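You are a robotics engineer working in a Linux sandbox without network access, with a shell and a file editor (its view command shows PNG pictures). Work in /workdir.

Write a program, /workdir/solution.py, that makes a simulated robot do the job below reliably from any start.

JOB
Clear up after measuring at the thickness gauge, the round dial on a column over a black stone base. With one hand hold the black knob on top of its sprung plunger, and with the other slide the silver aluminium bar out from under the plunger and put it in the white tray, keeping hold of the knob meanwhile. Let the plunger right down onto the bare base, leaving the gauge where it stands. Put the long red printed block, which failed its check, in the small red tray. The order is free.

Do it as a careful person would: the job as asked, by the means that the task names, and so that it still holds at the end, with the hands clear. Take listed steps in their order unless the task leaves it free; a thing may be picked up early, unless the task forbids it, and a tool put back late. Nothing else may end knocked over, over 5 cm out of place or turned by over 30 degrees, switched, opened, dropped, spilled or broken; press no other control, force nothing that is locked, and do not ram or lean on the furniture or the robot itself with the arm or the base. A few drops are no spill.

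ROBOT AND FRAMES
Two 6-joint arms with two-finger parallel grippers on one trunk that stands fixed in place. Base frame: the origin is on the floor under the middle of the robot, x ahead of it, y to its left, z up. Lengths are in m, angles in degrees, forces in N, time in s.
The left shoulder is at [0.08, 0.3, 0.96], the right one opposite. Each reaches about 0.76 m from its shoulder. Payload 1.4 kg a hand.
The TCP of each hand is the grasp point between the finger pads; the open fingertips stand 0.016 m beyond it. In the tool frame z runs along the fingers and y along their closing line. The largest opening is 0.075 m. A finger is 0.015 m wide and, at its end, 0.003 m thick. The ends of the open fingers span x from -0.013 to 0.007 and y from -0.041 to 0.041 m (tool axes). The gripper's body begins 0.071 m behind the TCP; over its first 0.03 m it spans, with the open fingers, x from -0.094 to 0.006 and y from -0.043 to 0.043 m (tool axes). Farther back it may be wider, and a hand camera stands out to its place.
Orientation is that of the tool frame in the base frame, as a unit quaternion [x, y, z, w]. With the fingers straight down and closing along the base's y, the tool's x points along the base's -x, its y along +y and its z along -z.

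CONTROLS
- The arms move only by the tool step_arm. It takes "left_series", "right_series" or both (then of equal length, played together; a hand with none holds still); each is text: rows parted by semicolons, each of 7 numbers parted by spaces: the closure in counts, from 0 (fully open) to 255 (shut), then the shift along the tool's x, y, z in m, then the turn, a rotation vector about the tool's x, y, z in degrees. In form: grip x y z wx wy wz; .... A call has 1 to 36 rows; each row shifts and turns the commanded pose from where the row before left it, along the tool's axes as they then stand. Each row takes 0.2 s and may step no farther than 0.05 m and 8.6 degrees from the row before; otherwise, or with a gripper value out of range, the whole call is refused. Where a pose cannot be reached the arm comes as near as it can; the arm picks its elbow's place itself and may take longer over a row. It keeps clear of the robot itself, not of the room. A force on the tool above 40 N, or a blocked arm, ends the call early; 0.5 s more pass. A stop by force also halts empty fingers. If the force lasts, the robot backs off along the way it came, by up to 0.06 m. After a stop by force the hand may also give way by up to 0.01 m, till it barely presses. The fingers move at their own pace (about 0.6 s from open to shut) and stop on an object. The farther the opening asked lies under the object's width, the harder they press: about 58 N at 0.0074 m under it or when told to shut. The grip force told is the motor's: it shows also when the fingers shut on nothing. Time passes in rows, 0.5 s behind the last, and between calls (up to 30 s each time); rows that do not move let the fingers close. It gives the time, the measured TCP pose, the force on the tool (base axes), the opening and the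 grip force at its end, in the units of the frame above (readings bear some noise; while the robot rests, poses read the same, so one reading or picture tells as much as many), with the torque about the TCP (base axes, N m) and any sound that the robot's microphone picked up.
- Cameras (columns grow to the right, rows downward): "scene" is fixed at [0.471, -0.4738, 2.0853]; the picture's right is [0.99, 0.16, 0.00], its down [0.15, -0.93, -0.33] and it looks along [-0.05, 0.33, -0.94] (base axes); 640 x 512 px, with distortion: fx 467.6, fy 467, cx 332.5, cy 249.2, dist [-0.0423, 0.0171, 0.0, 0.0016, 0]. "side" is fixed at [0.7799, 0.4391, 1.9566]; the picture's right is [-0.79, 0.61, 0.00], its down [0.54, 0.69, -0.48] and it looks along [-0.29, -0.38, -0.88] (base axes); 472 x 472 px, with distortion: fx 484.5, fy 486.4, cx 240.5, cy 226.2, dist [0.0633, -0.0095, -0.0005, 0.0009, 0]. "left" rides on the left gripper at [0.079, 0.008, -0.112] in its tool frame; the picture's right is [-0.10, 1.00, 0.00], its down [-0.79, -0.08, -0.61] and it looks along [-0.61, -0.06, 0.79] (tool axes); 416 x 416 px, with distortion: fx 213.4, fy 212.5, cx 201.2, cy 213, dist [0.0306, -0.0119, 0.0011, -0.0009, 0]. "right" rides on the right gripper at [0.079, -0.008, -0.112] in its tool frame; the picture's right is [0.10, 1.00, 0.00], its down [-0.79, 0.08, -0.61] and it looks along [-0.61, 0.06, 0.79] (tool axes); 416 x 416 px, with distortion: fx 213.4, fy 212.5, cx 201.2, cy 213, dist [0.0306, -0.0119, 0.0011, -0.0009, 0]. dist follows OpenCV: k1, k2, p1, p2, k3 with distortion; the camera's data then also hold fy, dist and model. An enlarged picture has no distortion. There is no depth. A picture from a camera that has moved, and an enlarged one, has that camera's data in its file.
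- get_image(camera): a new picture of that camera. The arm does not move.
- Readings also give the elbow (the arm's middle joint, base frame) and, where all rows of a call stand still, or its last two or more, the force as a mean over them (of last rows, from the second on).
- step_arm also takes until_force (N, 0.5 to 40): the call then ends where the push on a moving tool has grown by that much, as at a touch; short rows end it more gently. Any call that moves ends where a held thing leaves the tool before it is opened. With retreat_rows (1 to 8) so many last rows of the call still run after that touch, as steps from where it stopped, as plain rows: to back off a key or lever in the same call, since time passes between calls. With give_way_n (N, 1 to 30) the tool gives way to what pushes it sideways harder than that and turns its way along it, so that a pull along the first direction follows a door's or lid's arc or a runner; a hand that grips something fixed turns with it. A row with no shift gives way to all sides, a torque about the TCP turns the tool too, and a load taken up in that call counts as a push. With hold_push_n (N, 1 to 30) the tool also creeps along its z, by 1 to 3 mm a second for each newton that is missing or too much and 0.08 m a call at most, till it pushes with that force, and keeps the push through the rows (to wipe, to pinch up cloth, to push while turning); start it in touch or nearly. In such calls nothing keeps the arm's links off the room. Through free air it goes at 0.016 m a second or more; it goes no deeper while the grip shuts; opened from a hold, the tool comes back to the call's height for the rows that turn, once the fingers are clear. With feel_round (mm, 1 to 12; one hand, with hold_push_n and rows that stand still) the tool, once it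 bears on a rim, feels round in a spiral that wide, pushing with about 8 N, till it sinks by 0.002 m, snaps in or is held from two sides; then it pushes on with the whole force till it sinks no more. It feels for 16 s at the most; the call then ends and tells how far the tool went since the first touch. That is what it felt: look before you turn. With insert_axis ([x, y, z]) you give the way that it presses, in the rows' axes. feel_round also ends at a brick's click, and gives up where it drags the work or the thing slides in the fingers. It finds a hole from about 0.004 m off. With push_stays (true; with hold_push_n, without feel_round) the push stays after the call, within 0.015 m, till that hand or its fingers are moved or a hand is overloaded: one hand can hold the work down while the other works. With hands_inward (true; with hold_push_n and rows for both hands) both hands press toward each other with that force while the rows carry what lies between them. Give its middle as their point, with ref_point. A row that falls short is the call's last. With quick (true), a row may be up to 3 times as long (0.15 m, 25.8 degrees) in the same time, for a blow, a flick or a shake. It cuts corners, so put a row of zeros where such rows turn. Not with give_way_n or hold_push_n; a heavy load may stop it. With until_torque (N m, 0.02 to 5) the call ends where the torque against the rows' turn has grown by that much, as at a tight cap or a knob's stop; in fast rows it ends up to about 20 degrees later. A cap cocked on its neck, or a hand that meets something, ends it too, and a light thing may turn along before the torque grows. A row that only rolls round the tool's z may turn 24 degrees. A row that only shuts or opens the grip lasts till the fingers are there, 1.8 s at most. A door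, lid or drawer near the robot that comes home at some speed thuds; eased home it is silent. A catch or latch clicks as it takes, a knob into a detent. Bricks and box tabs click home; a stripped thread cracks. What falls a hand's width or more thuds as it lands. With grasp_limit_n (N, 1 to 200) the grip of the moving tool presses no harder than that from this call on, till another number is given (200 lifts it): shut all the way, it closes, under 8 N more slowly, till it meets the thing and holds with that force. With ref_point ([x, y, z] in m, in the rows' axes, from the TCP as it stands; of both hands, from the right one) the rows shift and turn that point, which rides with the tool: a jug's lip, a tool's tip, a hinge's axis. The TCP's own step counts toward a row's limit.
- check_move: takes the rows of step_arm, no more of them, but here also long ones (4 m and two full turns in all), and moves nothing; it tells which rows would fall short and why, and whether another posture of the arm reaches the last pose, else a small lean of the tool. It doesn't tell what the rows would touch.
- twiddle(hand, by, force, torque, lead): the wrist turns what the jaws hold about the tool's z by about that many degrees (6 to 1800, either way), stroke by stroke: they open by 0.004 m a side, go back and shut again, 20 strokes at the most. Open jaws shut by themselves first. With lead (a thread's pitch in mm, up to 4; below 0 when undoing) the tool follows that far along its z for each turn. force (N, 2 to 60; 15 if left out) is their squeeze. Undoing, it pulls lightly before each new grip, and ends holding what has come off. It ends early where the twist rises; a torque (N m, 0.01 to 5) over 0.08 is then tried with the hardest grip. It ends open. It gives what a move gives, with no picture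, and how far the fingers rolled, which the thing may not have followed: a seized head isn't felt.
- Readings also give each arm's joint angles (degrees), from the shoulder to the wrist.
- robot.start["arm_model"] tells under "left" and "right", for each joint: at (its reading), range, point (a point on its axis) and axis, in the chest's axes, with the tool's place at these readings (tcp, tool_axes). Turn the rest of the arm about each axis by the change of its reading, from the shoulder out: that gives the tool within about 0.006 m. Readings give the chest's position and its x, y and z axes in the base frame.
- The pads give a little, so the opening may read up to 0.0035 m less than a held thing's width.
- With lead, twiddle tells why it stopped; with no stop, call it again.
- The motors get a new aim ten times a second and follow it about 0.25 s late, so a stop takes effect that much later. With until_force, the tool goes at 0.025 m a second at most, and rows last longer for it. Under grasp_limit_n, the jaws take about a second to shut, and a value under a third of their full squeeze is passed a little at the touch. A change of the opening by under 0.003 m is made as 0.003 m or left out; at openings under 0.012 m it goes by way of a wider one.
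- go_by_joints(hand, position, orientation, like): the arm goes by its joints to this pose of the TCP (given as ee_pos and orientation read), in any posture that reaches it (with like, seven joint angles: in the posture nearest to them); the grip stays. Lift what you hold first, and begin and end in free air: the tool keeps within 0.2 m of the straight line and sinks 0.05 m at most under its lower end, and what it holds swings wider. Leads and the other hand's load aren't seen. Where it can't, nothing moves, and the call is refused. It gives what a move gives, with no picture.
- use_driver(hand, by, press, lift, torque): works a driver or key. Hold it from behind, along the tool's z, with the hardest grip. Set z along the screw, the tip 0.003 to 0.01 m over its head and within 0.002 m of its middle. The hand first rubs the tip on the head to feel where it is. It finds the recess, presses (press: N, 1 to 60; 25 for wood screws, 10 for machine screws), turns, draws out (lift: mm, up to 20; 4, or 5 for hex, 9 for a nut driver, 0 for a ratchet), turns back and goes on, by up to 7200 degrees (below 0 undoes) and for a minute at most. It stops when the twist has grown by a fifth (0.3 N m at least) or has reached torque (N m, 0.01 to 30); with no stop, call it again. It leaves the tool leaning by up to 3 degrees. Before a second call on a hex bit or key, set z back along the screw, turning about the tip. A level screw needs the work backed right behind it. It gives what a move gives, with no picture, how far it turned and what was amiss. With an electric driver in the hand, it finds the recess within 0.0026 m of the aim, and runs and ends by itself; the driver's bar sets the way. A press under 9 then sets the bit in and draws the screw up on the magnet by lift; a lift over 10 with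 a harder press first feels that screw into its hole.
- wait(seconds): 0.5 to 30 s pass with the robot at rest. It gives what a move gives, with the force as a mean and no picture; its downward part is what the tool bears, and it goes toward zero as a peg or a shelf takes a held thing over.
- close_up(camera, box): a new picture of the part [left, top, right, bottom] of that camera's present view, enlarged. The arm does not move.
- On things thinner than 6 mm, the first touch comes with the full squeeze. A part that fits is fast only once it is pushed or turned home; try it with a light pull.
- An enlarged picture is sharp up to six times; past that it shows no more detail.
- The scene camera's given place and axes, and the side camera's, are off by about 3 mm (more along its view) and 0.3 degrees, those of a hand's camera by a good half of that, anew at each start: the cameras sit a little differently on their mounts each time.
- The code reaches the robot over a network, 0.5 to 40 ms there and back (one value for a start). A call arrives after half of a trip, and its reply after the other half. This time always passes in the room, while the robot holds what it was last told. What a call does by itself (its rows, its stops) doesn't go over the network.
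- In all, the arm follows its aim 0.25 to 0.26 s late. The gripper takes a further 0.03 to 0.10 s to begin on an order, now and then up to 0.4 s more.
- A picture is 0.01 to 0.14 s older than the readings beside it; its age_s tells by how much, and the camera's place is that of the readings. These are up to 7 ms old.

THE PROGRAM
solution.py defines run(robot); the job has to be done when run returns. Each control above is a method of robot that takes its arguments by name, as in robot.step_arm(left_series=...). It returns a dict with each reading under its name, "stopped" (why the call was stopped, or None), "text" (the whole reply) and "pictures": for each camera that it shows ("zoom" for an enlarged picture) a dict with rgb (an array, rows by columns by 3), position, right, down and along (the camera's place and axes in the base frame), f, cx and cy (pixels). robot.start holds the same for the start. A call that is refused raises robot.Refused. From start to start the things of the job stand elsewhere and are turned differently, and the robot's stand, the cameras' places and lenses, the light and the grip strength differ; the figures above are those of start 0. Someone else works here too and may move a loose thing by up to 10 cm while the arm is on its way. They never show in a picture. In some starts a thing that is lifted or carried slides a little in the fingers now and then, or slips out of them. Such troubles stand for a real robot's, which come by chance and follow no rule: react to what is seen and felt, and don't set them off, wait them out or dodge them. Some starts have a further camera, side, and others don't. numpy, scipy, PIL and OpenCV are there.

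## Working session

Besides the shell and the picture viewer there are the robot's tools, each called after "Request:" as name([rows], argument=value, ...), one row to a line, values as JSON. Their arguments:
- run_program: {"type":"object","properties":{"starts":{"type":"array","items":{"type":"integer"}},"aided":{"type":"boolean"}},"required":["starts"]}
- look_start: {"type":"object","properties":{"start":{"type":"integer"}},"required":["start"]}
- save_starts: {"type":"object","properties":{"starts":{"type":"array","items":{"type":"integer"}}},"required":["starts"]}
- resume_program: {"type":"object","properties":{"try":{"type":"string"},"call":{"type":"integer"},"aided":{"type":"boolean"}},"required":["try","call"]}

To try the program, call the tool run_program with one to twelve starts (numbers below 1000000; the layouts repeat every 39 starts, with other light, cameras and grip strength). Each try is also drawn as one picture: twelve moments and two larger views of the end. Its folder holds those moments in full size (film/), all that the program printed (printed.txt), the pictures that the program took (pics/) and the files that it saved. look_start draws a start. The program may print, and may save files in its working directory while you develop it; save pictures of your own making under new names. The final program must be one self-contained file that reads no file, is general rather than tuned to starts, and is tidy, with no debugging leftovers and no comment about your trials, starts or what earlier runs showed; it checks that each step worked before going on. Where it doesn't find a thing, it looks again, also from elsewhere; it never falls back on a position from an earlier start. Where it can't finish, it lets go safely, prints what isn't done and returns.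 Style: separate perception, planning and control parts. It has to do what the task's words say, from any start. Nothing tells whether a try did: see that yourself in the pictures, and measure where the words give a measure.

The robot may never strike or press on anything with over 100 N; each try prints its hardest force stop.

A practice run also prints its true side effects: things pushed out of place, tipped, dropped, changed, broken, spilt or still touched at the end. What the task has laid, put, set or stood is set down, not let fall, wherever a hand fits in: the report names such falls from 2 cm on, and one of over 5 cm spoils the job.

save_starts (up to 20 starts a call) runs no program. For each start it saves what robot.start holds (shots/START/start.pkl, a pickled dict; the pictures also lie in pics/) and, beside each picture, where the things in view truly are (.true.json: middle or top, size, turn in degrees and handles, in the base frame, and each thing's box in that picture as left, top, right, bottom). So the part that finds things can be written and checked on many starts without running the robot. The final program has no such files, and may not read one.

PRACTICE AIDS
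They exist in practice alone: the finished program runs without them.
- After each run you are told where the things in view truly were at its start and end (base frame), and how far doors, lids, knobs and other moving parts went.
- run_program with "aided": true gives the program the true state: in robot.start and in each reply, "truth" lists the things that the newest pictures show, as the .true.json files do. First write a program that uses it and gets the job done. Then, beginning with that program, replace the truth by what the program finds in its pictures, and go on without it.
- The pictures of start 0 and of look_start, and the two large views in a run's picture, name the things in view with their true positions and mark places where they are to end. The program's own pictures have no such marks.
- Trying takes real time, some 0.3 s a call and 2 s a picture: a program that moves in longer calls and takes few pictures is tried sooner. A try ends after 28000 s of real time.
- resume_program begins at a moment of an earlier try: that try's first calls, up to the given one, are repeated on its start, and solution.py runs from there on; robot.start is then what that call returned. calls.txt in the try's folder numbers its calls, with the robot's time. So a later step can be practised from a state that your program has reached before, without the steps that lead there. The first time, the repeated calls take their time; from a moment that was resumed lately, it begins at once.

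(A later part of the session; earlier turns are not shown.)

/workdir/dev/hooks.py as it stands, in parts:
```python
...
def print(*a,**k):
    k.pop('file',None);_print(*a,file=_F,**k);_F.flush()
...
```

```bash
cd /workdir/runs/051_start829; python - <<'E'
import cv2,numpy as np
names="017 018 041 044 055 058 061 062 064 066 070 072 075 082 085 098 099 103 104 106".split()
ims=[]
for n in names:
    im=cv2.imread(f'pics/{n}_zoom.png'); im=cv2.resize(im,(320,320)); cv2.putText(im,n,(5,20),0,0.7,(0,255,255),2); ims.append(im)
rows=[np.hstack(ims[i:i+5]) for i in range(0,20,5)]
cv2.imwrite('/workdir/view/a.png',np.vstack(rows))
E
ls film
```

```text
00_0s.png
01_19s.png
02_35s.png
03_61s.png
04_77s.png
05_123s.png
06_148s.png
07_181s.png
08_221s.png
09_278s.png
10_329s.png
11_385s.png
```

View /workdir/view/a.png

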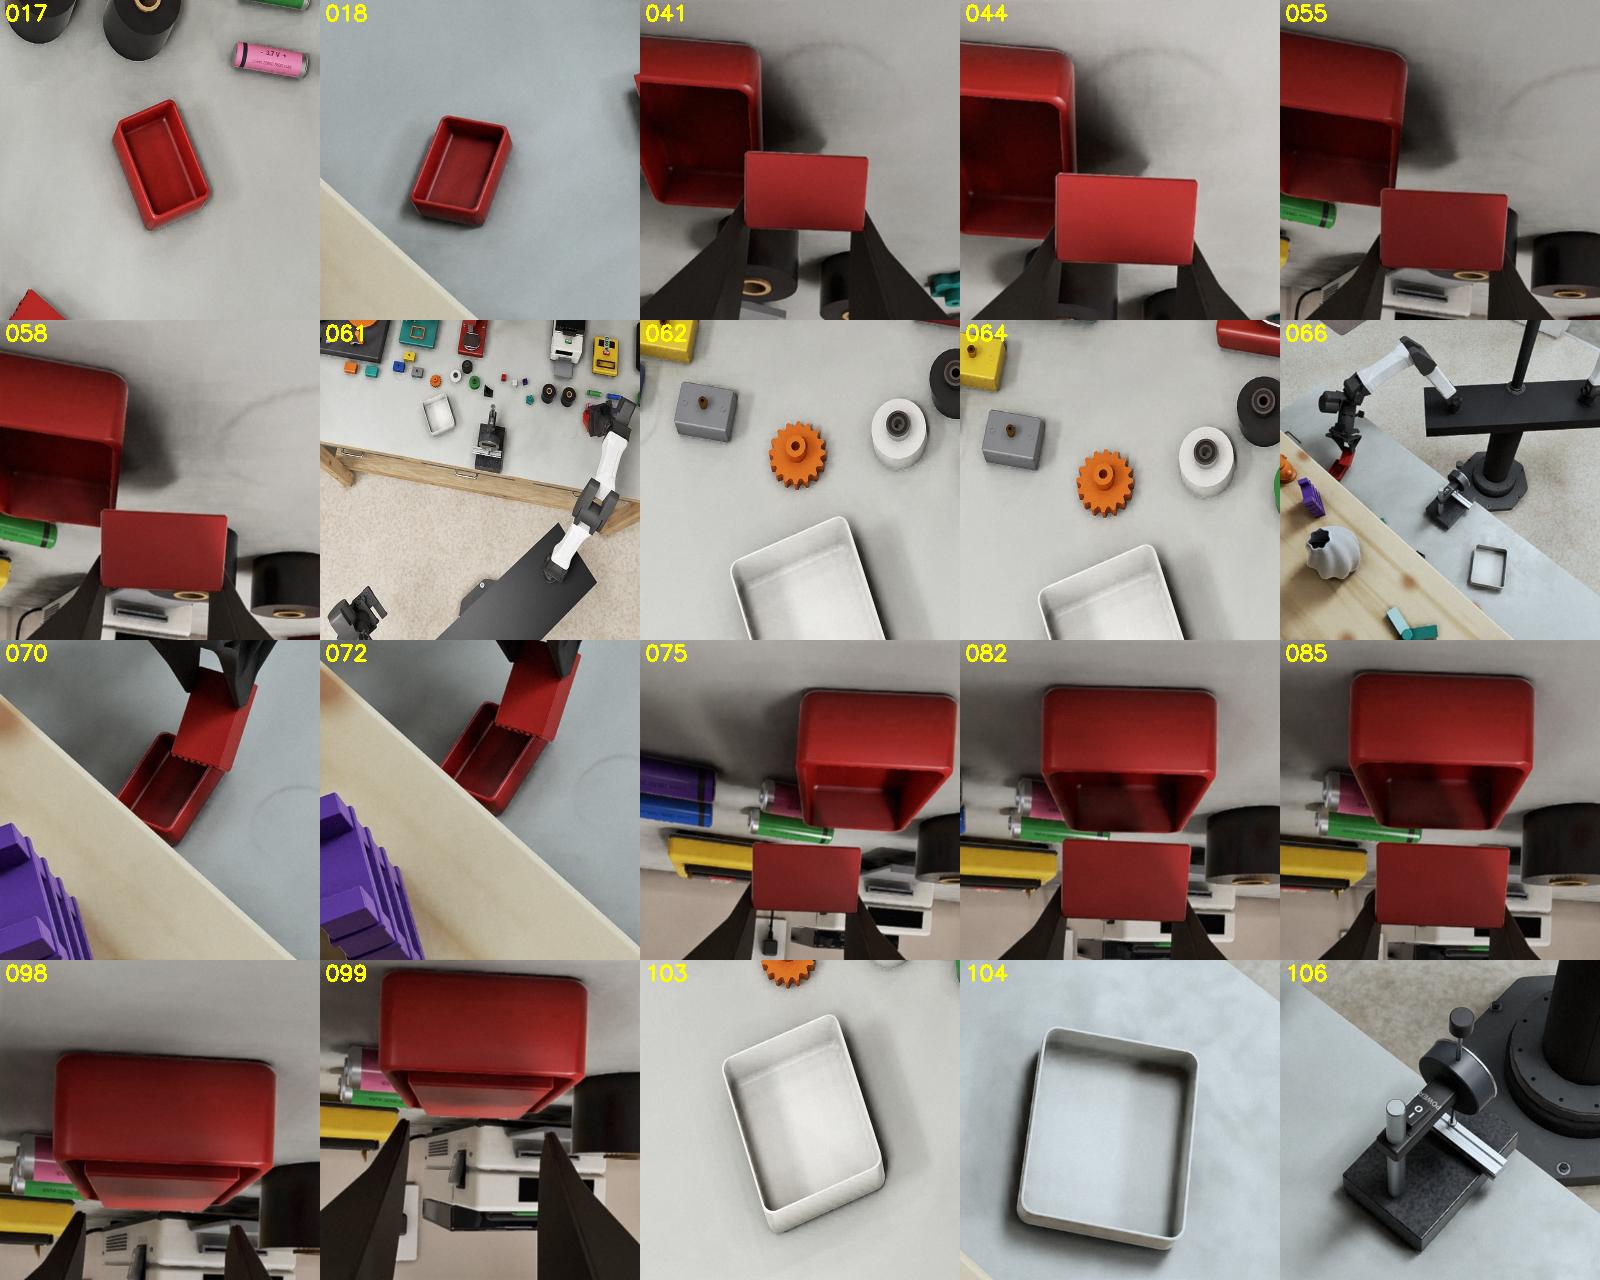

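```bash
cd /workdir/runs/051_start829; for n in 031 041 044 055 058 075 082 085 098; do echo $n $(cat pics/${n}_zoom.json); done; cd /workdir/dev; cat src/30_eyes.py
```

```text
031 {"position": [0.203, -0.5742, 0.9573], "right": [-0.3324, 0.9428, -0.0215], "down": [0.2798, 0.1203, 0.9525], "along": [0.9007, 0.3106, -0.3038], "f": 794.1, "cx": 201.2, "cy": 406.9, "age_s": 0.027}
041 {"position": [0.2651, -0.6638, 1.0114], "right": [0.2496, 0.9683, -0.0075], "down": [0.4889, -0.1193, 0.8642], "along": [0.8359, -0.2194, -0.5031], "f": 510.1, "cx": 211.7, "cy": 329.1, "age_s": 0.049}
044 {"position": [0.265, -0.6639, 1.0115], "right": [0.2499, 0.9682, -0.0078], "down": [0.4886, -0.1192, 0.8643], "along": [0.836, -0.2198, -0.5028], "f": 585.9, "cx": 210.9, "cy": 377.3, "age_s": 0.035}
055 {"position": [0.2313, -0.6891, 0.9625], "right": [0.3155, 0.9475, -0.0526], "down": [0.1831, -0.0064, 0.9831], "along": [0.9311, -0.3197, -0.1755], "f": 524.7, "cx": 208.2, "cy": 381.3, "age_s": 0.024}
058 {"position": [0.2312, -0.6891, 0.9627], "right": [0.3158, 0.9474, -0.0528], "down": [0.1828, -0.0061, 0.9832], "along": [0.9311, -0.32, -0.1752], "f": 521.9, "cx": 208.2, "cy": 381.6, "age_s": 0.05}
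075 {"position": [0.2114, -0.7287, 0.9455], "right": [0.4876, 0.8719, -0.0452], "down": [0.0143, 0.0437, 0.9989], "along": [0.8729, -0.4877, 0.0088], "f": 449.3, "cx": 212.1, "cy": 379.9, "age_s": 0.042}
082 {"position": [0.2133, -0.7131, 0.9389], "right": [0.4362, 0.8998, 0.0069], "down": [-0.0214, 0.0026, 0.9997], "along": [0.8996, -0.4362, 0.0204], "f": 530.7, "cx": 210.5, "cy": 395.6, "age_s": 0.022}
085 {"position": [0.2154, -0.7135, 0.9401], "right": [0.4279, 0.9039, 0.0018], "down": [-0.0244, 0.0095, 0.9997], "along": [0.9035, -0.4278, 0.0261], "f": 550.0, "cx": 205.7, "cy": 405.0, "age_s": 0.051}
098 {"position": [0.2244, -0.7162, 0.915], "right": [0.4374, 0.8992, -0.0084], "down": [-0.0172, 0.0176, 0.9997], "along": [0.8991, -0.4371, 0.0232], "f": 645.0, "cx": 205.3, "cy": 423.0, "age_s": 0.025}
# ======================================================================================
# Perception: where the hands and the things truly are
# ======================================================================================

ERROR_SPREAD = np.array([0.7, 0.7, 0.5, 3.0, 1.8, 1.8] + [0.0035] * 3 + [0.6] * 3)
ERROR_DRIFT = np.array([0.3, 0.3, 0.3, 0.8, 0.9, 0.7] + [0.0025] * 3 + [0.4] * 3)
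FIRM_SEAT = np.array([0.0015, 0.0004, 0.0015, 0.5, 2, 0.5])    # play of a held thing, in the tool's axes
LOOSE_SEAT = np.array([0.008, 0.0005, 0.008, 0.7, 5, 0.7])
SLIPS = ((0, 0), (-10, 0), (10, 0), (-20, 0), (20, 0), (0, 0.018), (0, -0.018))     # its tilts and slides
SURPRISING, MOVED = 4, 0.01        # an arm seems off by so many spreads: allow that things were moved by so much
LIKELY, SURE, CERTAIN, BEYOND_DOUBT = 0.4, 0.5, 0.62, 0.78     # shares of a thing's edges that a picture bears out


class Calibration:
    """A Kalman filter over the errors of one arm, which drift as its posture changes. In the first
    posture, q, the shift of the arm makes up for what the joints' offsets do to the TCP."""

    def __init__(self, side, q):
        self.arm, self.posture = Arm(side), q
        ties = np.eye(12)
        ties[6:9, :6] = -self.slopes(q)[:3, :6]
        self.covariance = ties @ np.diag(ERROR_SPREAD ** 2) @ ties.T
        self.prior = self.arm, self.posture, self.covariance
        self.mount = None          # correction of the camera's place, in the tool frame

    def unlearn(self):
        self.arm, self.posture, self.covariance = self.prior

    def slopes(self, q):
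        """How the tool shifts and turns with each error."""
        here = self.arm.tool(q)
        others = (Arm(self.arm.side, self.arm.errors + step) for step in np.diag(0.01 * ERROR_SPREAD))
        return np.array([np.concatenate(difference(here, arm.tool(q))) for arm in others]).T / (0.01 * ERROR_SPREAD)

    def doubt(self, q):
        """Six shifts and turns by which the tool may be off in this posture."""
        travelled = np.linalg.norm(q - self.posture)
        self.covariance = self.covariance + np.diag(ERROR_DRIFT ** 2) * min(0.06 + travelled / 60, 1.5)
        self.posture, slopes = q, self.slopes(q)
        return np.linalg.cholesky(slopes @ self.covariance @ slopes.T)

    def learn(self, true_pose, doubt, remaining):
        """Takes in a measured pose of the tool, and the covariance that remains of the doubt."""
        gain = self.covariance @ self.slopes(self.posture).T @ np.linalg.inv(doubt @ doubt.T)
        for _ in range(4):
            miss = np.concatenate(difference(self.arm.tool(self.posture), true_pose))
            self.arm = Arm(self.arm.side, self.arm.errors + gain @ miss)
        self.covariance = self.covariance - gain @ doubt @ (np.eye(6) - remaining) @ (gain @ doubt).T


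def plunger_on(T, height):
    """The plunger of a gauge, with its foot at a height over the base."""
    return PLUNGER.at(T @ standing(PLUNGER_X, 0, 0, STONE + height))


def gauge_with_parts(T):
    """The gauge as after measuring: the bar lies across the base, under the plunger."""
    return [GAUGE.at(T), plunger_on(T, BAR.size[2]), BAR.at(T @ standing(PLUNGER_X + 0.003, 0, 90, STONE))]


def own_freedoms(things, spread):
    """How things may lie other than thought. The first stands on the bench; the others lie on
    or in it, and go along with it."""
    groups = []
    for k, thing in enumerate(things[1:], 1):
        along, across = thing.pose[:3, 0], thing.pose[:3, 1]
        if thing.name == "plunger":
            groups.append(Freedoms([k], thing.middle, np.r_[2 * spread * Z, 0, 0, 0]))
        elif things[0].name == "gauge" and lies_on(thing, things[0]):
            groups.append(Freedoms([k], thing.middle, [np.r_[6 * spread * along, 0, 0, 0],
                                                       np.r_[spread / 2 * across, 0, 0, 0], np.r_[0, 0, 0, 2 * Z]]))
        else:
            groups.append(floating([k], thing.middle, 2 * spread, 1500 * spread))
    return groups + [sliding(range(len(things)), things[0].middle, spread, 500 * spread)]


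def shows_through(picture, thing, trays):
    """The share of the edges of trays behind a thing that the picture shows all the same."""
    bare, behind = (Fit(picture, trays, [], front).refined(np.zeros(0), (1.5,)) for front in ([], [thing]))
    return (bare.support @ bare.seen - behind.support @ behind.seen) / (bare.seen.sum() - behind.seen.sum() + 20)


def fit_resting(picture, guesses, others):
    """The likeliest way in which a thing rests, or None; the first guess may settle it. Edges
    that the trays among the other things account for do not count."""
    trays, masked = [other for other in others if len(other.walls)], copy.deepcopy(picture)
    for column, row in Fit(picture, trays, []).linearised(np.zeros(0), 2)[0].round().astype(int).tolist():
        cv2.circle(masked.covered, (column, row), 2, 1, -1)
    fits = []
    for guess in guesses:
        level = Freedoms([0], guess.middle, np.diag([0.005, 0.005, 0.001, 0.7, 0.7, 5]))
        fit = likeliest(masked, [guess], level if guess.level else floating([0], guess.middle, 0.003, 4), others)
        found = fit.things[0]
        if found.level == guess.level and shows_through(picture, found, trays) < SURE:
            if guess is guesses[0] and fit.support[0] - fit.clash > BEYOND_DOUBT:
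                return fit
            fits.append((colour_share(picture, found), fit))
    least = max([0.5, *(share - 0.15 for share, _ in fits)])
    return max((fit for share, fit in fits if share > least), key=lambda fit: fit.evidence, default=None)


class Eyes:
    """Keeps the poses of the things, by name, and brings them up to date from pictures."""

    def __init__(self, rig):
        self.rig, self.things = rig, {}
        self.doubted = set()       # names of the things that may have gone from their poses
        self.witnesses = {}        # of each thing: the cameras that can make it out where it is
        self.homes = {}            # of each thing: where it was first seen
        self.handled = set()       # names of the trays that a hand has moved
        self.bench = None          # pose of the bench's front edge
        self.overhead = [camera for camera in ("scene", "side") if camera in rig.robot.start["pictures"]]

    def __getitem__(self, kind):
        return self.things[kind.name]

    def knows(self, kind):
        return kind.name in self.things

    def trusts(self, kind):
        return self.knows(kind) and kind.name not in self.doubted

    def keep(self, *things):
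        self.things.update({thing.name: thing for thing in things})
        self.doubted -= {thing.name for thing in things}

    def doubt(self, kind):
        self.doubted.add(kind.name)

    def forget(self, *kinds):
        for kind in kinds:
            self.things.pop(kind.name, None)

    def others(self, *kinds):
        return [thing for name, thing in self.things.items() if name not in [kind.name for kind in kinds]]

    def home(self, tray):
        """Where a tray belongs. Unless it has been moved, by whomever, its latest pose tells that best."""
        now = self[tray].pose
        first = min((self.homes[tray.name] @ pose(turn(Z, yaw)) for yaw in (0, 180)), key=lambda T: apart(T, now)[1])
        return first if tray.name in self.handled or 0.03 < apart(first, now)[0] < 0.12 else now

    def gauge_parts(self):
        return [GAUGE, PLUNGER] + [BAR] * (self.knows(BAR) and lies_on(self[BAR], self[GAUGE]))

    def bearers(self, kind):
        """A list of the one thing that this lies on or in, or leans against; empty on the bare bench."""
        return bearers(self[kind], self.others(kind, PLUNGER))

    def placed(self, picture, camera):
        """Puts a hand's camera where it truly is, for a picture that has it where it is read."""
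        hand = self.rig.hands.get(camera)
        if hand:
            mount = pose() if hand.calibration.mount is None else hand.calibration.mount
            picture.move(hand.pose @ mount @ inverse(hand.read_pose))
        return picture

    def frame(self, camera, points, margin):
        """The part of a camera's view that holds the points, with a margin round them."""
        whole = Picture(self.rig.robot.start["pictures"][camera])
        if camera in self.rig.hands:
            hand = self.rig.hands[camera]
            whole.move(hand.read_pose @ inverse(hand.first_pose))
        if points is None:
            return [0, 0, *whole.size.tolist()]
        uv = self.placed(whole, camera).project(points)
        span = np.ptp(uv, axis=0) + 2 * margin * whole.f / max(np.median(whole.depth(points)), 0.1)
        size = whole.size * np.clip((span / whole.size).max(), 0.2, 1)
        corner = np.clip((uv.min(0) + uv.max(0) - size) / 2, 0, whole.size - size)
        return np.concatenate([corner, corner + size]).astype(int).tolist()

    def picture(self, camera, points=None, margin=0.0):
        """A close-up of some points, or the whole view, with what the robot covers in it marked."""
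        reply = self.rig.robot.close_up(camera=camera, box=self.frame(camera, points, margin))
        picture = self.placed(Picture(reply["pictures"]["zoom"]), camera)
        for side, hand in self.rig.hands.items():
            for finger in (-1, 1):
                points = apply(hand.pose, finger_points(FINGER, hand.opening, finger))
                if (picture.depth(points) > 0.02).all():
                    picture.fill(picture.covered, points)
            body = carried(hand.pose, PALM) if side == camera else hand.spheres() + (0, 0, 0, 0.008)
            for *centre, radius in body[picture.depth(body[:, :3]) > 0.04]:
                column, row = picture.project(np.array(centre)).astype(int).tolist()
                cv2.circle(picture.covered, (column, row), int(radius * picture.f / picture.depth(centre)), 1, -1)
        picture.covered = cv2.dilate(picture.covered, np.ones((7, 7), np.uint8))
        return picture

    def blockers(self, things):
        return self.others(*things) + [hand.held for hand in self.rig.hands.values() if hand.load]

    def exposed(self, camera, thing):
        """Whether a fixed camera has a thing in view, past the robot."""
        whole, corners = Picture(self.rig.robot.start["pictures"][camera]), thing.corners()
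        spheres = np.vstack([hand.spheres() for hand in self.rig.hands.values()])
        spans = np.linalg.norm(whole.project(corners)[:, None] - whole.project(spheres[:, :3]), axis=2)
        free = (spans > (spheres[:, 3] + 0.01) * whole.f / whole.depth(spheres[:, :3])).all(1)
        return (free & whole.shows(corners)).mean() > 0.8

    def examine(self, camera, guess):
        """Fits a thing in a close-up. Gives it, back on the bench, with its parts, and how sure that is.
        The slant of a hand's camera is told by that of the thing."""
        things = gauge_with_parts(guess.pose) if guess.name == GAUGE.name else [guess]
        picture = self.picture(camera, np.vstack([thing.corners() for thing in things]), 0.034)
        errors = (0.004, 0.15) if camera in self.overhead else (0.005, 2.0)
        freedoms = own_freedoms(things, 0.008) + [floating(range(len(things)), picture.eye, *errors)]
        fit = Fit(picture, things, freedoms, self.blockers(things)).solved()
        first, sight = fit.things[0], fit.things[0].middle - picture.eye
        if camera not in self.overhead:
            sight = Rotation.align_vectors([Z], [first.pose[:3, 2]])[0].apply(sight)
        place = picture.eye + sight * (guess.middle[2] - picture.eye[2]) / sight[2]
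        levelled = standing(*place[:2], yaw_of(first.pose), guess.pose[2, 3]) @ inverse(first.pose)
        sure = fit.support @ fit.seen / max(fit.seen.sum(), 1) - fit.clash - overflow(picture, first, fit.blockers)
        sure *= min(fit.seen[0] / 60, colour_share(picture, first) / 0.6, 1)
        if guess.name == BLOCK.name and sure > SURE:
            hollow = Fit(picture, [RED_TRAY.at(first.pose)], [floating([0], first.middle, 0.004, 2)]).solved()
            sure *= hollow.support[0] < SURE
        return [thing.at(levelled @ thing.pose) for thing in fit.things], sure

    def search(self, kind, camera):
        """Looks for a thing all over the bench, where most of it would be in view and there is room for it."""
        picture, best, surest = self.picture(camera), None, SURE
        known = [other for other in self.others(kind, PLUNGER) if self.trusts(other)]

        def taken(thing):
            return any(np.linalg.norm((thing.middle - other.middle)[:2]) < 0.03
                       or other.name == GAUGE.name and overlap([other], [thing]) > 0.012 for other in known)

        for guess in (guess for shape in stances(kind) for guess in candidates(picture, shape, self.bench, 8)):
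            if not taken(guess) and open_share(picture, guess, known) > 0.6:
                things, sure = self.examine(camera, guess)
                if sure > surest and not taken(things[0]):
                    best, surest = things, sure
                if surest > CERTAIN:
                    break
        if best:
            self.keep(*best)
            self.witnesses[kind.name] = {camera}
            self.homes.setdefault(kind.name, best[0].pose)
        return bool(best)

    def confirm(self, kind):
        """Checks from above that a thing is where it was. Unless it is in doubt, it is taken to
        have stayed while the robot hides it from its witnesses."""
        cameras = [camera for camera in self.overhead if self.knows(kind) and self.exposed(camera, self[kind])]
        fits = {camera: self.examine(camera, self[kind]) for camera in cameras}
        sightings = {camera: things for camera, (things, sure) in fits.items() if sure > SURE}
        witnesses = self.witnesses.get(kind.name, set(self.overhead))
        if sightings:
            self.witnesses[kind.name] = witnesses.difference(cameras).union(sightings)
            things = next(iter(sightings.values()))
            if not self.trusts(kind) or apart(things[0].pose, self[kind].pose)[0] > 0.015:
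                self.keep(*things)
        elif witnesses.intersection(cameras):
            self.doubt(kind)
        return self.trusts(kind)

    def find(self, kind):
        return self.confirm(kind) or any(self.search(kind, camera) for camera in self.overhead)

    def measure_mount(self, hand):
        """Finds from the open fingers how the hand's camera sits."""
        fingers = FINGERS.at(hand.pose)
        picture = self.picture(hand.side, apply(hand.pose, np.vstack([wire.points for wire in FINGERS.solids])), 0.005)
        picture.covered[:] = 0
        fit = Fit(picture, [fingers], [floating([0], picture.eye, 0.0012, 0.12)]).solved()
        if fit.score > LIKELY:
            hand.calibration.mount = inverse(fit.things[0].pose) @ hand.pose

    def measure_load(self, hand, picture):
        """Finds how the load sits in the fingers; it may have slid or tipped in them."""
        here, held = hand.pose, hand.held
        pad, across = apply(here, PAD), here[:3, 1]
        firm, loose = (Freedoms([0], pad, np.kron(np.eye(2), here[:3, :3].T) * play[:, None])
                       for play in (FIRM_SEAT, LOOSE_SEAT))
        fit = likeliest(picture, [held], firm, self.others())
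        if fit.support[0] < BEYOND_DOUBT:
            guesses = [held.at(shifted(swivel(pad, tilt, across) @ held.pose, slide * np.cross(across, Z)))
                       for tilt, slide in SLIPS]
            slipped = likeliest(picture, guesses, loose, self.others())
            if slipped.support[0] > SURE and slipped.evidence > fit.evidence + 8:
                fit = slipped
        if fit.support[0] > LIKELY:
            hand.load = held.at(inverse(here) @ fit.things[0].pose)

    def look(self, hand, *kinds, spread=0.002):
        """Measures with the hand's camera where the hand truly is beside these things, how they
        lie, and how its load sits. Gives those of them that the picture bears out."""
        if hand.calibration.mount is None and hand.opening > OPEN - 0.001:
            self.measure_mount(hand)
        things, load = [self[kind] for kind in kinds], [hand.held] if hand.load else []
        here, doubt = hand.pose, hand.calibration.doubt(hand.joints)
        errors = Freedoms(range(len(things)), here[:3, 3], doubt.T)
        margin = 0.01 + 2 * np.linalg.norm(doubt[:3], axis=1).max()
        picture = self.picture(hand.side, np.vstack([thing.corners() for thing in things + load]), margin)
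        if load:
            self.measure_load(hand, picture)
        for play in (spread, MOVED):
            fit = Fit(picture, things, own_freedoms(things, play) + [errors], self.blockers(things)).solved()
            if fit.support[0] < LIKELY or np.linalg.norm(fit.amounts[-6:]) < SURPRISING:
                break
        least = SURE if kinds[0].name in (BLOCK.name, BAR.name) else LIKELY
        least += overflow(picture, fit.things[0], fit.blockers)
        if fit.seen[0] < 30 or fit.support[0] < least or colour_share(picture, fit.things[0], load) < 0.5:
            return []
        error = errors.motion(fit.amounts[-6:])
        hand.calibration.learn(inverse(error) @ here, doubt, np.linalg.inv(fit.certainty)[-6:, -6:])
        seen = [k for k in range(len(things)) if fit.support[k] > LIKELY]
        self.keep(*(fit.things[k].at(inverse(error) @ fit.things[k].pose) for k in seen))
        return [kinds[k] for k in seen]

    def look_round(self, hand, kind, reach, least):
        """Whether the hand's camera finds a thing at rest within reach of its pose. On the bare
        bench it has to be certain; on or in another thing, it has to have the least support."""
        others = self.others(kind)
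        guesses = list(resting_places(self[kind], others, reach))
        picture = self.picture(hand.side, np.vstack([guess.corners() for guess in guesses]), 0.005)
        fit = fit_resting(picture, guesses, others)
        if fit and fit.evidence > 15:
            found = fit.things[0].resting(fit.start[0].pose[2, 3]) if fit.things[0].level else fit.things[0]
            if fit.support[0] > (least if bearers(found, others) else CERTAIN):
                self.keep(found)
                return True
        self.doubt(kind)
        return False
```

```bash
cd /workdir/runs/051_start829; python - <<'E'
import cv2,numpy as np
ims=[]
for n in ['02_35s','03_61s','04_77s','05_123s']:
    im=cv2.imread(f'film/{n}.png'); print(im.shape); im=im[80:280,420:620]; im=cv2.resize(im,(600,600),interpolation=cv2.INTER_CUBIC); cv2.putText(im,n,(5,20),0,0.7,(0,255,255),2); ims.append(im)
cv2.imwrite('/workdir/view/a.png',np.vstack([np.hstack(ims[:2]),np.hstack(ims[2:])]))
E
```

```text
(400, 640, 3)
(400, 640, 3)
(400, 640, 3)
(400, 640, 3)
```

View /workdir/view/a.png

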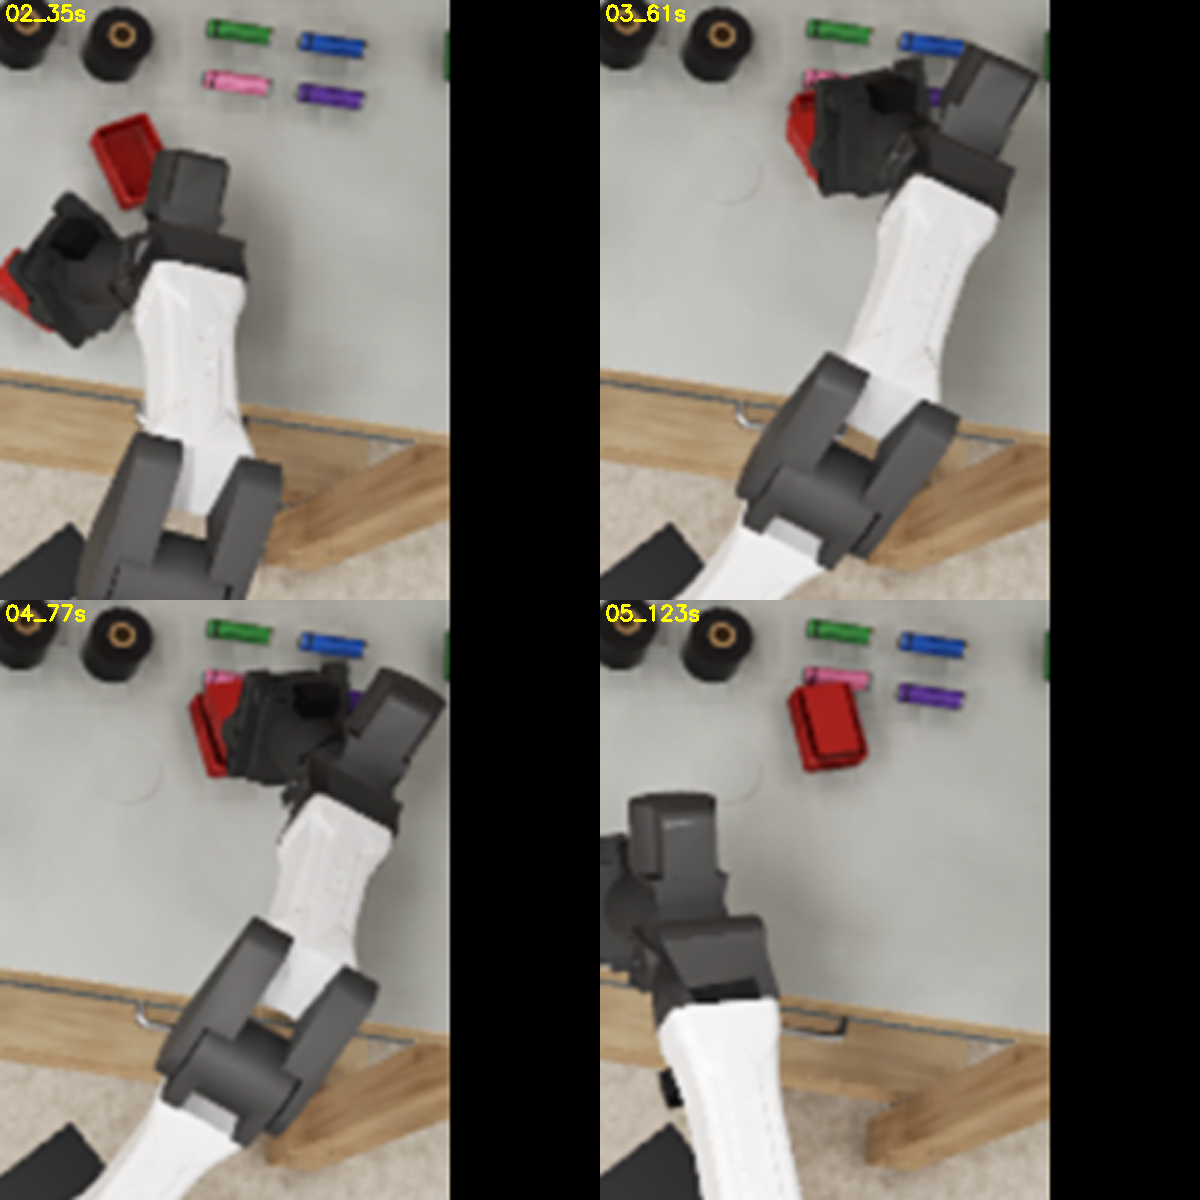

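```bash
cd /workdir; cat > solution.py <<'E'
def run(robot):
    s = robot.start
    print({k: s[k] for k in s if k in ("t", "right_ee_pos", "right_orientation", "right_contact_force")})
    r = robot.get_image(camera="side")
    print([(t.get("name"), t.get("middle"), t.get("turn")) for t in r.get("truth", []) if "red" in str(t.get("name")) or "rough" in str(t.get("name"))])
E
cat dev/src/50_control.py
```

```text
# ======================================================================================
# Control: moving the arms and working the fingers
# ======================================================================================

ROWS_PER_CALL = 36
TRAVEL, CARRY, SLOW = 0.04, 0.025, 0.01                        # paces, in m a row
CREEP = 0.006                                                  # m between two readings
FRICTION_LAG = np.array([0.1, 0.55, 0.25, 0.2, 0.15, 0.15])    # degrees that a joint trails by
MOST_SAG = 3.0                                                 # degrees; bounds the push when blocked
FINE_STEPS = np.array([0.5, 0.2, 0.4, 0.6, 0.6, 0.6])          # the shoulder sticks: spare it
OFFSET_PACE = 0.8                                              # degrees a row; see Hand.paced
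READING_WEIGHTS = np.diag([1 / 0.0001] * 3 + [1 / 0.07] * 3)


class Setback(Exception):
    """A step did not work out."""


class OutOfReach(Setback):
    """A thing cannot be got into its tray where that stands."""


def strictness(T, along, across, up, angle=1.5):
    """Weights for missing a pose, from what may be missed along the hand's heading, along its
    closing line and upward (m), and in angle (degrees)."""
    axes = np.array([np.cross(T[:3, 1], Z) / along, T[:3, 1] / across, Z / up])
    return np.block([[axes, np.zeros((3, 3))], [np.zeros((3, 3)), np.eye(3) / angle]])


class Hand:
    """One arm with its gripper. Poses are true ones, as far as the calibration knows them."""

    def __init__(self, rig, side):
        self.rig, self.side = rig, side
        self.nominal = Arm(side)
        self.read()
        self.first_pose = self.read_pose
        self.calibration = Calibration(side, self.joints)
        self.closure, self.load = 0, None                      # load: a thing, in the tool frame
        self.restart()

    def read(self):
        readings = self.rig.readings
        rotation = Rotation.from_quat(readings[self.side + "_orientation"]).as_matrix()
        self.read_pose = pose(rotation, readings[self.side + "_ee_pos"])
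        rounded = np.delete(readings[self.side + "_joint angles"], 2)
        self.joints = self.nominal.nudged(rounded, self.read_pose, READING_WEIGHTS, np.full(6, 0.1))
        self.opening = readings[self.side + "_grip_width"]

    def restart(self):
        """Takes the place where the arm stands for the one that it was told."""
        self.aim, self.order, self.sag, self.way = self.read_pose, self.joints, np.zeros(6), np.zeros(6)

    @property
    def arm(self):
        return self.calibration.arm

    @property
    def pose(self):
        return self.arm.tool(self.joints)

    @property
    def held(self):
        return self.load.at(self.pose @ self.load.pose)

    def shape(self):
        """Spheres round the hand and its load, in the tool frame."""
        spheres = hand_spheres(self.opening)
        return np.vstack([spheres, as_spheres(self.load.edges(Z, 0.008)[0])]) if self.load else spheres

    def spheres(self):
        return self.arm.spheres(self.joints, self.shape())

    def send(self, aims, **options):
        """Gives whether the robot has taken all the aims; it gives up one that is out of its reach."""
        for first in range(0, len(aims), ROWS_PER_CALL):
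            batch, rows = aims[first:first + ROWS_PER_CALL], []
            for last, aim in zip([self.aim, *batch], batch):
                step = inverse(last) @ aim
                spin = np.degrees(Rotation.from_matrix(step[:3, :3]).as_rotvec())
                rows.append("%d %.5f %.5f %.5f %.3f %.3f %.3f" % (self.closure, *step[:3, 3], *spin))
            self.rig.step(**{self.side + "_series": ";".join(rows)}, **options)
            if any(name.startswith(self.side + " hand out of reach") for name in self.rig.readings):
                self.restart()
                return False
            self.aim = batch[-1]
        return True

    def paced(self, postures):
        """Puts in further postures where the offsets between links and motors change quickly, as
        they do near a stretched elbow: they follow slowly, and till then the tool is astray."""
        postures = [self.joints, *postures]
        changes = np.abs(np.diff([self.arm.link_angles(q) - q for q in postures], axis=0)).max(1)
        return np.vstack([np.linspace(a, b, int(change / OFFSET_PACE) + 2)[1:]
                          for a, b, change in zip(postures, postures[1:], changes)])

    def follow(self, postures):
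        """Goes through postures. Each joint is told to go farther than it is meant to, by its
        friction and by what it has been seen to sag."""
        orders, last = [], self.joints
        for q in self.paced(postures):
            turning = np.abs(q - last) > 0.1
            self.way, last = np.where(turning, np.sign(q - last), self.way), np.where(turning, q, last)
            orders.append(np.clip(q + self.sag + FRICTION_LAG * self.way, JOINT_LOW, JOINT_HIGH))
        if self.send([self.nominal.tool(order) for order in [(self.order + orders[0]) / 2, *orders]]):
            self.order = orders[-1]
            seen = self.order - self.joints - FRICTION_LAG * self.way
            self.sag = np.clip(self.sag + 0.7 * (seen - self.sag), -MOST_SAG, MOST_SAG)

    def move(self, path, pace):
        if path is None:
            raise Setback(f"the {self.side} arm has no free way")
        self.follow(eased(self.arm, path, pace))
        if apart(self.pose, self.arm.tool(path[-1]))[0] > 0.04:
            raise Setback(f"the {self.side} arm falls short")

    def glide(self, goal, pace=SLOW):
        self.move(straight_path(self.arm, self.joints, goal), pace)

    def miss(self, goal, weights):
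        return np.abs(weights @ np.concatenate(difference(self.pose, goal))).max()

    def settle(self, goal, weights, tries=8):
        """Corrects the pose in small steps until it is within the weights of the goal."""
        for _ in range(tries):
            if self.miss(goal, weights) <= 1:
                break
            self.follow([self.arm.nudged(self.joints, goal, weights, FINE_STEPS)])

    def creep(self, goal, weights, tries=4):
        """Goes straight to a goal in short steps, each of which makes up for the last one's miss."""
        distance, angle = apart(self.pose, goal)
        path = straight_path(self.arm, self.joints, goal, round(max(distance / CREEP, angle / 3, 1)))
        if path is None:
            raise Setback(f"the {self.side} arm does not reach that far")
        for last, q in zip(path, path[1:]):
            self.follow([self.arm.nudged(self.joints + q - last, self.arm.tool(q), weights, FINE_STEPS)])
        self.settle(goal, weights, tries)

    def relax(self, sag):
        """Stops pushing on what blocks the arm, given the sag that it had while it was free."""
        self.sag = sag
        self.follow([self.joints])

    def open(self, opening=OPEN):
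        self.closure, self.load = int(round(255 * (1 - min(opening / OPEN, 1)))), None
        self.send([self.aim] * 2)

    def shut(self, force):
        self.closure = 255
        self.send([self.aim] * 3, grasp_limit_n=force)

    def grips(self, width, slack=0.004):
        return self.closure == 255 and -0.005 < self.opening - width < slack


class Rig:
    """The robot with its latest readings."""

    def __init__(self, robot):
        self.robot, self.readings = robot, robot.start
        self.hands = {side: Hand(self, side) for side in ("left", "right")}

    def other(self, hand):
        return self.hands["left" if hand.side == "right" else "right"]

    def note(self, readings):
        self.readings = readings
        for hand in self.hands.values():
            hand.read()

    def wait(self, seconds):
        self.note(self.robot.wait(seconds=seconds))

    def step(self, **arguments):
        """Calls step_arm. After a stop, both arms are told to stay where they stand."""
        try:
            self.note(self.robot.step_arm(**arguments))
        except self.robot.Refused as refusal:
            raise Setback(f"a move was refused: {refusal}") from None
        if self.readings["stopped"]:
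            for hand in self.hands.values():
                hand.restart()
            raise Setback(f"a move ended early ({self.readings['stopped']})")
```

Request:
resume_program(try="051_start829", call=37, aided=true)

```text
start 829: the program ran to its end; ended at 43 s after 1 calls; force stops 0; side effects: rough block tipped; reject tray was pushed out of place; rough block is still touched; picture: runs/052_start829/film.png
truly, at the start (base frame, m): thickness gauge lifting knob middle [0.514, -0.33, 1.087], slid to 0.0195 (shut 0.0, open 0.04); profile offcut middle [0.525, -0.327, 0.91], turned -135.0 degrees; flake tray middle [0.774, -0.243, 0.88], turned -105.0 degrees; rough printed block middle [0.342, -0.53, 0.872], turned -74.0 degrees; red parts tray middle [0.387, -0.694, 0.873], turned 164.0 degrees; thickness gauge zero button middle [0.502, -0.319, 1.003], slid to -0.0 (shut 0.0, open 0.003); thickness gauge middle [0.537, -0.354, 0.975], turned -135.0 degrees; thickness gauge power switch middle [0.558, -0.374, 1.037], turned to -12.0 degrees (shut -12.0, open 12.0); assembly bench fittings drawer middle [0.69, -0.365, 0.745], slid to 0.0 (shut 0.0, open 0.33); printed knob middle [0.587, -0.615, 0.871], turned -135.0 degrees
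truly, at the end (base frame, m): thickness gauge lifting knob middle [0.514, -0.33, 1.087], slid to 0.0195 (shut 0.0, open 0.04); profile offcut middle [0.525, -0.327, 0.91], turned -135.0 degrees; flake tray middle [0.774, -0.243, 0.88], turned -105.0 degrees; rough printed block middle [0.385, -0.699, 0.905], turned -106.0 degrees; red parts tray middle [0.38, -0.748, 0.873], turned 163.0 degrees; ribbon roll middle [0.488, -0.757, 0.881], turned -135.0 degrees; battery cell middle [0.392, -0.831, 0.869], turned -135.0 degrees; ribbon roll middle [0.552, -0.693, 0.881], turned -135.0 degrees; battery cell middle [0.431, -0.87, 0.869], turned -135.0 degrees; assembly bench prints drawer middle [0.301, -0.753, 0.745], slid to 0.0 (shut 0.0, open 0.33); battery cell middle [0.329, -0.894, 0.869], turned -135.0 degrees; printed knob middle [0.587, -0.615, 0.871], turned -135.0 degrees; battery cell middle [0.368, -0.933, 0.869], turned -135.0 degrees; cell tester cradle spring contact middle [0.507, -0.955, 0.898], slid to -0.0 (shut 0.0, open 0.005); unfinished test cube middle [0.658, -0.643, 0.867], turned -117.0 degrees; tag printer power switch middle [0.594, -0.919, 0.91], turned to -12.0 degrees (shut -12.0, open 12.0)
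truly, parts that move: thickness gauge lifting knob slides from 0 (shut) to 40 (open) mm: 19.5 at the start, 19.5 to 19.5 on the way, 19.5 at the end; thickness gauge zero button slides from 0 (shut) to 3 (open) mm: -0 at the start, -0 to -0 on the way, -0 at the end; thickness gauge power switch turns from -12 (shut) to 12 (open) degrees: -12 at the start, -12 to -12 on the way, -12 at the end; assembly bench fittings drawer slides from 0 (shut) to 330 (open) mm: 0 at the start, 0 to 0 on the way, 0 at the end; assembly bench prints drawer slides from 0 (shut) to 330 (open) mm: 0 at the start, 0 to 0 on the way, 0 at the end; tag printer power switch turns from -12 (shut) to 12 (open) degrees: -12 at the start, -12 to -12 on the way, -12 at the end; tag printer print button slides from 0 (shut) to 3 (open) mm: -0 at the start, -0 to -0 on the way, -0 at the end; cell tester cradle spring contact slides from 0 (shut) to 5 (open) mm: -0 at the start, -0 to -0 on the way, -0 at the end
{'t': 42.5, 'right_ee_pos': [0.3766, -0.6936, 0.9377], 'right_orientation': [0.171, 0.966, -0.018, 0.191], 'right_contact_force': [-4.1, 6.0, -1.7]}
[('rough printed block', None, None), ('red parts tray', None, None)]
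```

Request:
resume_program(try="051_start829", call=33, aided=true)

```text
start 829: the program ran to its end; ended at 35 s after 1 calls; force stops 0; side effects: rough block is still touched; picture: runs/053_start829/film.png
truly, at the start (base frame, m): thickness gauge lifting knob middle [0.514, -0.33, 1.087], slid to 0.0195 (shut 0.0, open 0.04); profile offcut middle [0.525, -0.327, 0.91], turned -135.0 degrees; flake tray middle [0.774, -0.243, 0.88], turned -105.0 degrees; rough printed block middle [0.342, -0.53, 0.872], turned -74.0 degrees; red parts tray middle [0.387, -0.694, 0.873], turned 164.0 degrees; thickness gauge zero button middle [0.502, -0.319, 1.003], slid to -0.0 (shut 0.0, open 0.003); thickness gauge middle [0.537, -0.354, 0.975], turned -135.0 degrees; thickness gauge power switch middle [0.558, -0.374, 1.037], turned to -12.0 degrees (shut -12.0, open 12.0); assembly bench fittings drawer middle [0.69, -0.365, 0.745], slid to 0.0 (shut 0.0, open 0.33); printed knob middle [0.587, -0.615, 0.871], turned -135.0 degrees
truly, at the end (base frame, m): thickness gauge lifting knob middle [0.514, -0.33, 1.087], slid to 0.0195 (shut 0.0, open 0.04); profile offcut middle [0.525, -0.327, 0.91], turned -135.0 degrees; flake tray middle [0.774, -0.243, 0.88], turned -105.0 degrees; rough printed block middle [0.341, -0.528, 0.9], turned -74.0 degrees; red parts tray middle [0.387, -0.694, 0.873], turned 164.0 degrees; assembly bench prints drawer middle [0.301, -0.753, 0.745], slid to 0.0 (shut 0.0, open 0.33); ribbon roll middle [0.488, -0.757, 0.881], turned -135.0 degrees; thickness gauge middle [0.537, -0.354, 0.975], turned -135.0 degrees; printed knob middle [0.587, -0.615, 0.871], turned -135.0 degrees; ribbon roll middle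 [0.552, -0.693, 0.881], turned -135.0 degrees; thickness gauge zero button middle [0.502, -0.319, 1.003], slid to -0.0 (shut 0.0, open 0.003); battery cell middle [0.392, -0.831, 0.869], turned -135.0 degrees; thickness gauge power switch middle [0.558, -0.374, 1.037], turned to -12.0 degrees (shut -12.0, open 12.0); battery cell middle [0.431, -0.87, 0.869], turned -135.0 degrees; unfinished test cube middle [0.658, -0.643, 0.867], turned -117.0 degrees; battery cell middle [0.329, -0.894, 0.869], turned -135.0 degrees
truly, parts that move: thickness gauge lifting knob slides from 0 (shut) to 40 (open) mm: 19.5 at the start, 19.5 to 19.5 on the way, 19.5 at the end; thickness gauge zero button slides from 0 (shut) to 3 (open) mm: -0 at the start, -0 to -0 on the way, -0 at the end; thickness gauge power switch turns from -12 (shut) to 12 (open) degrees: -12 at the start, -12 to -12 on the way, -12 at the end; assembly bench fittings drawer slides from 0 (shut) to 330 (open) mm: 0 at the start, 0 to 0 on the way, 0 at the end; assembly bench prints drawer slides from 0 (shut) to 330 (open) mm: 0 at the start, 0 to 0 on the way, 0 at the end
{'t': 35.3, 'right_ee_pos': [0.3234, -0.5302, 0.9137], 'right_orientation': [-0.116, 0.949, 0.056, 0.289], 'right_contact_force': [-0.6, 0.2, -2.3]}
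[('rough printed block', None, None), ('red parts tray', None, None)]
```

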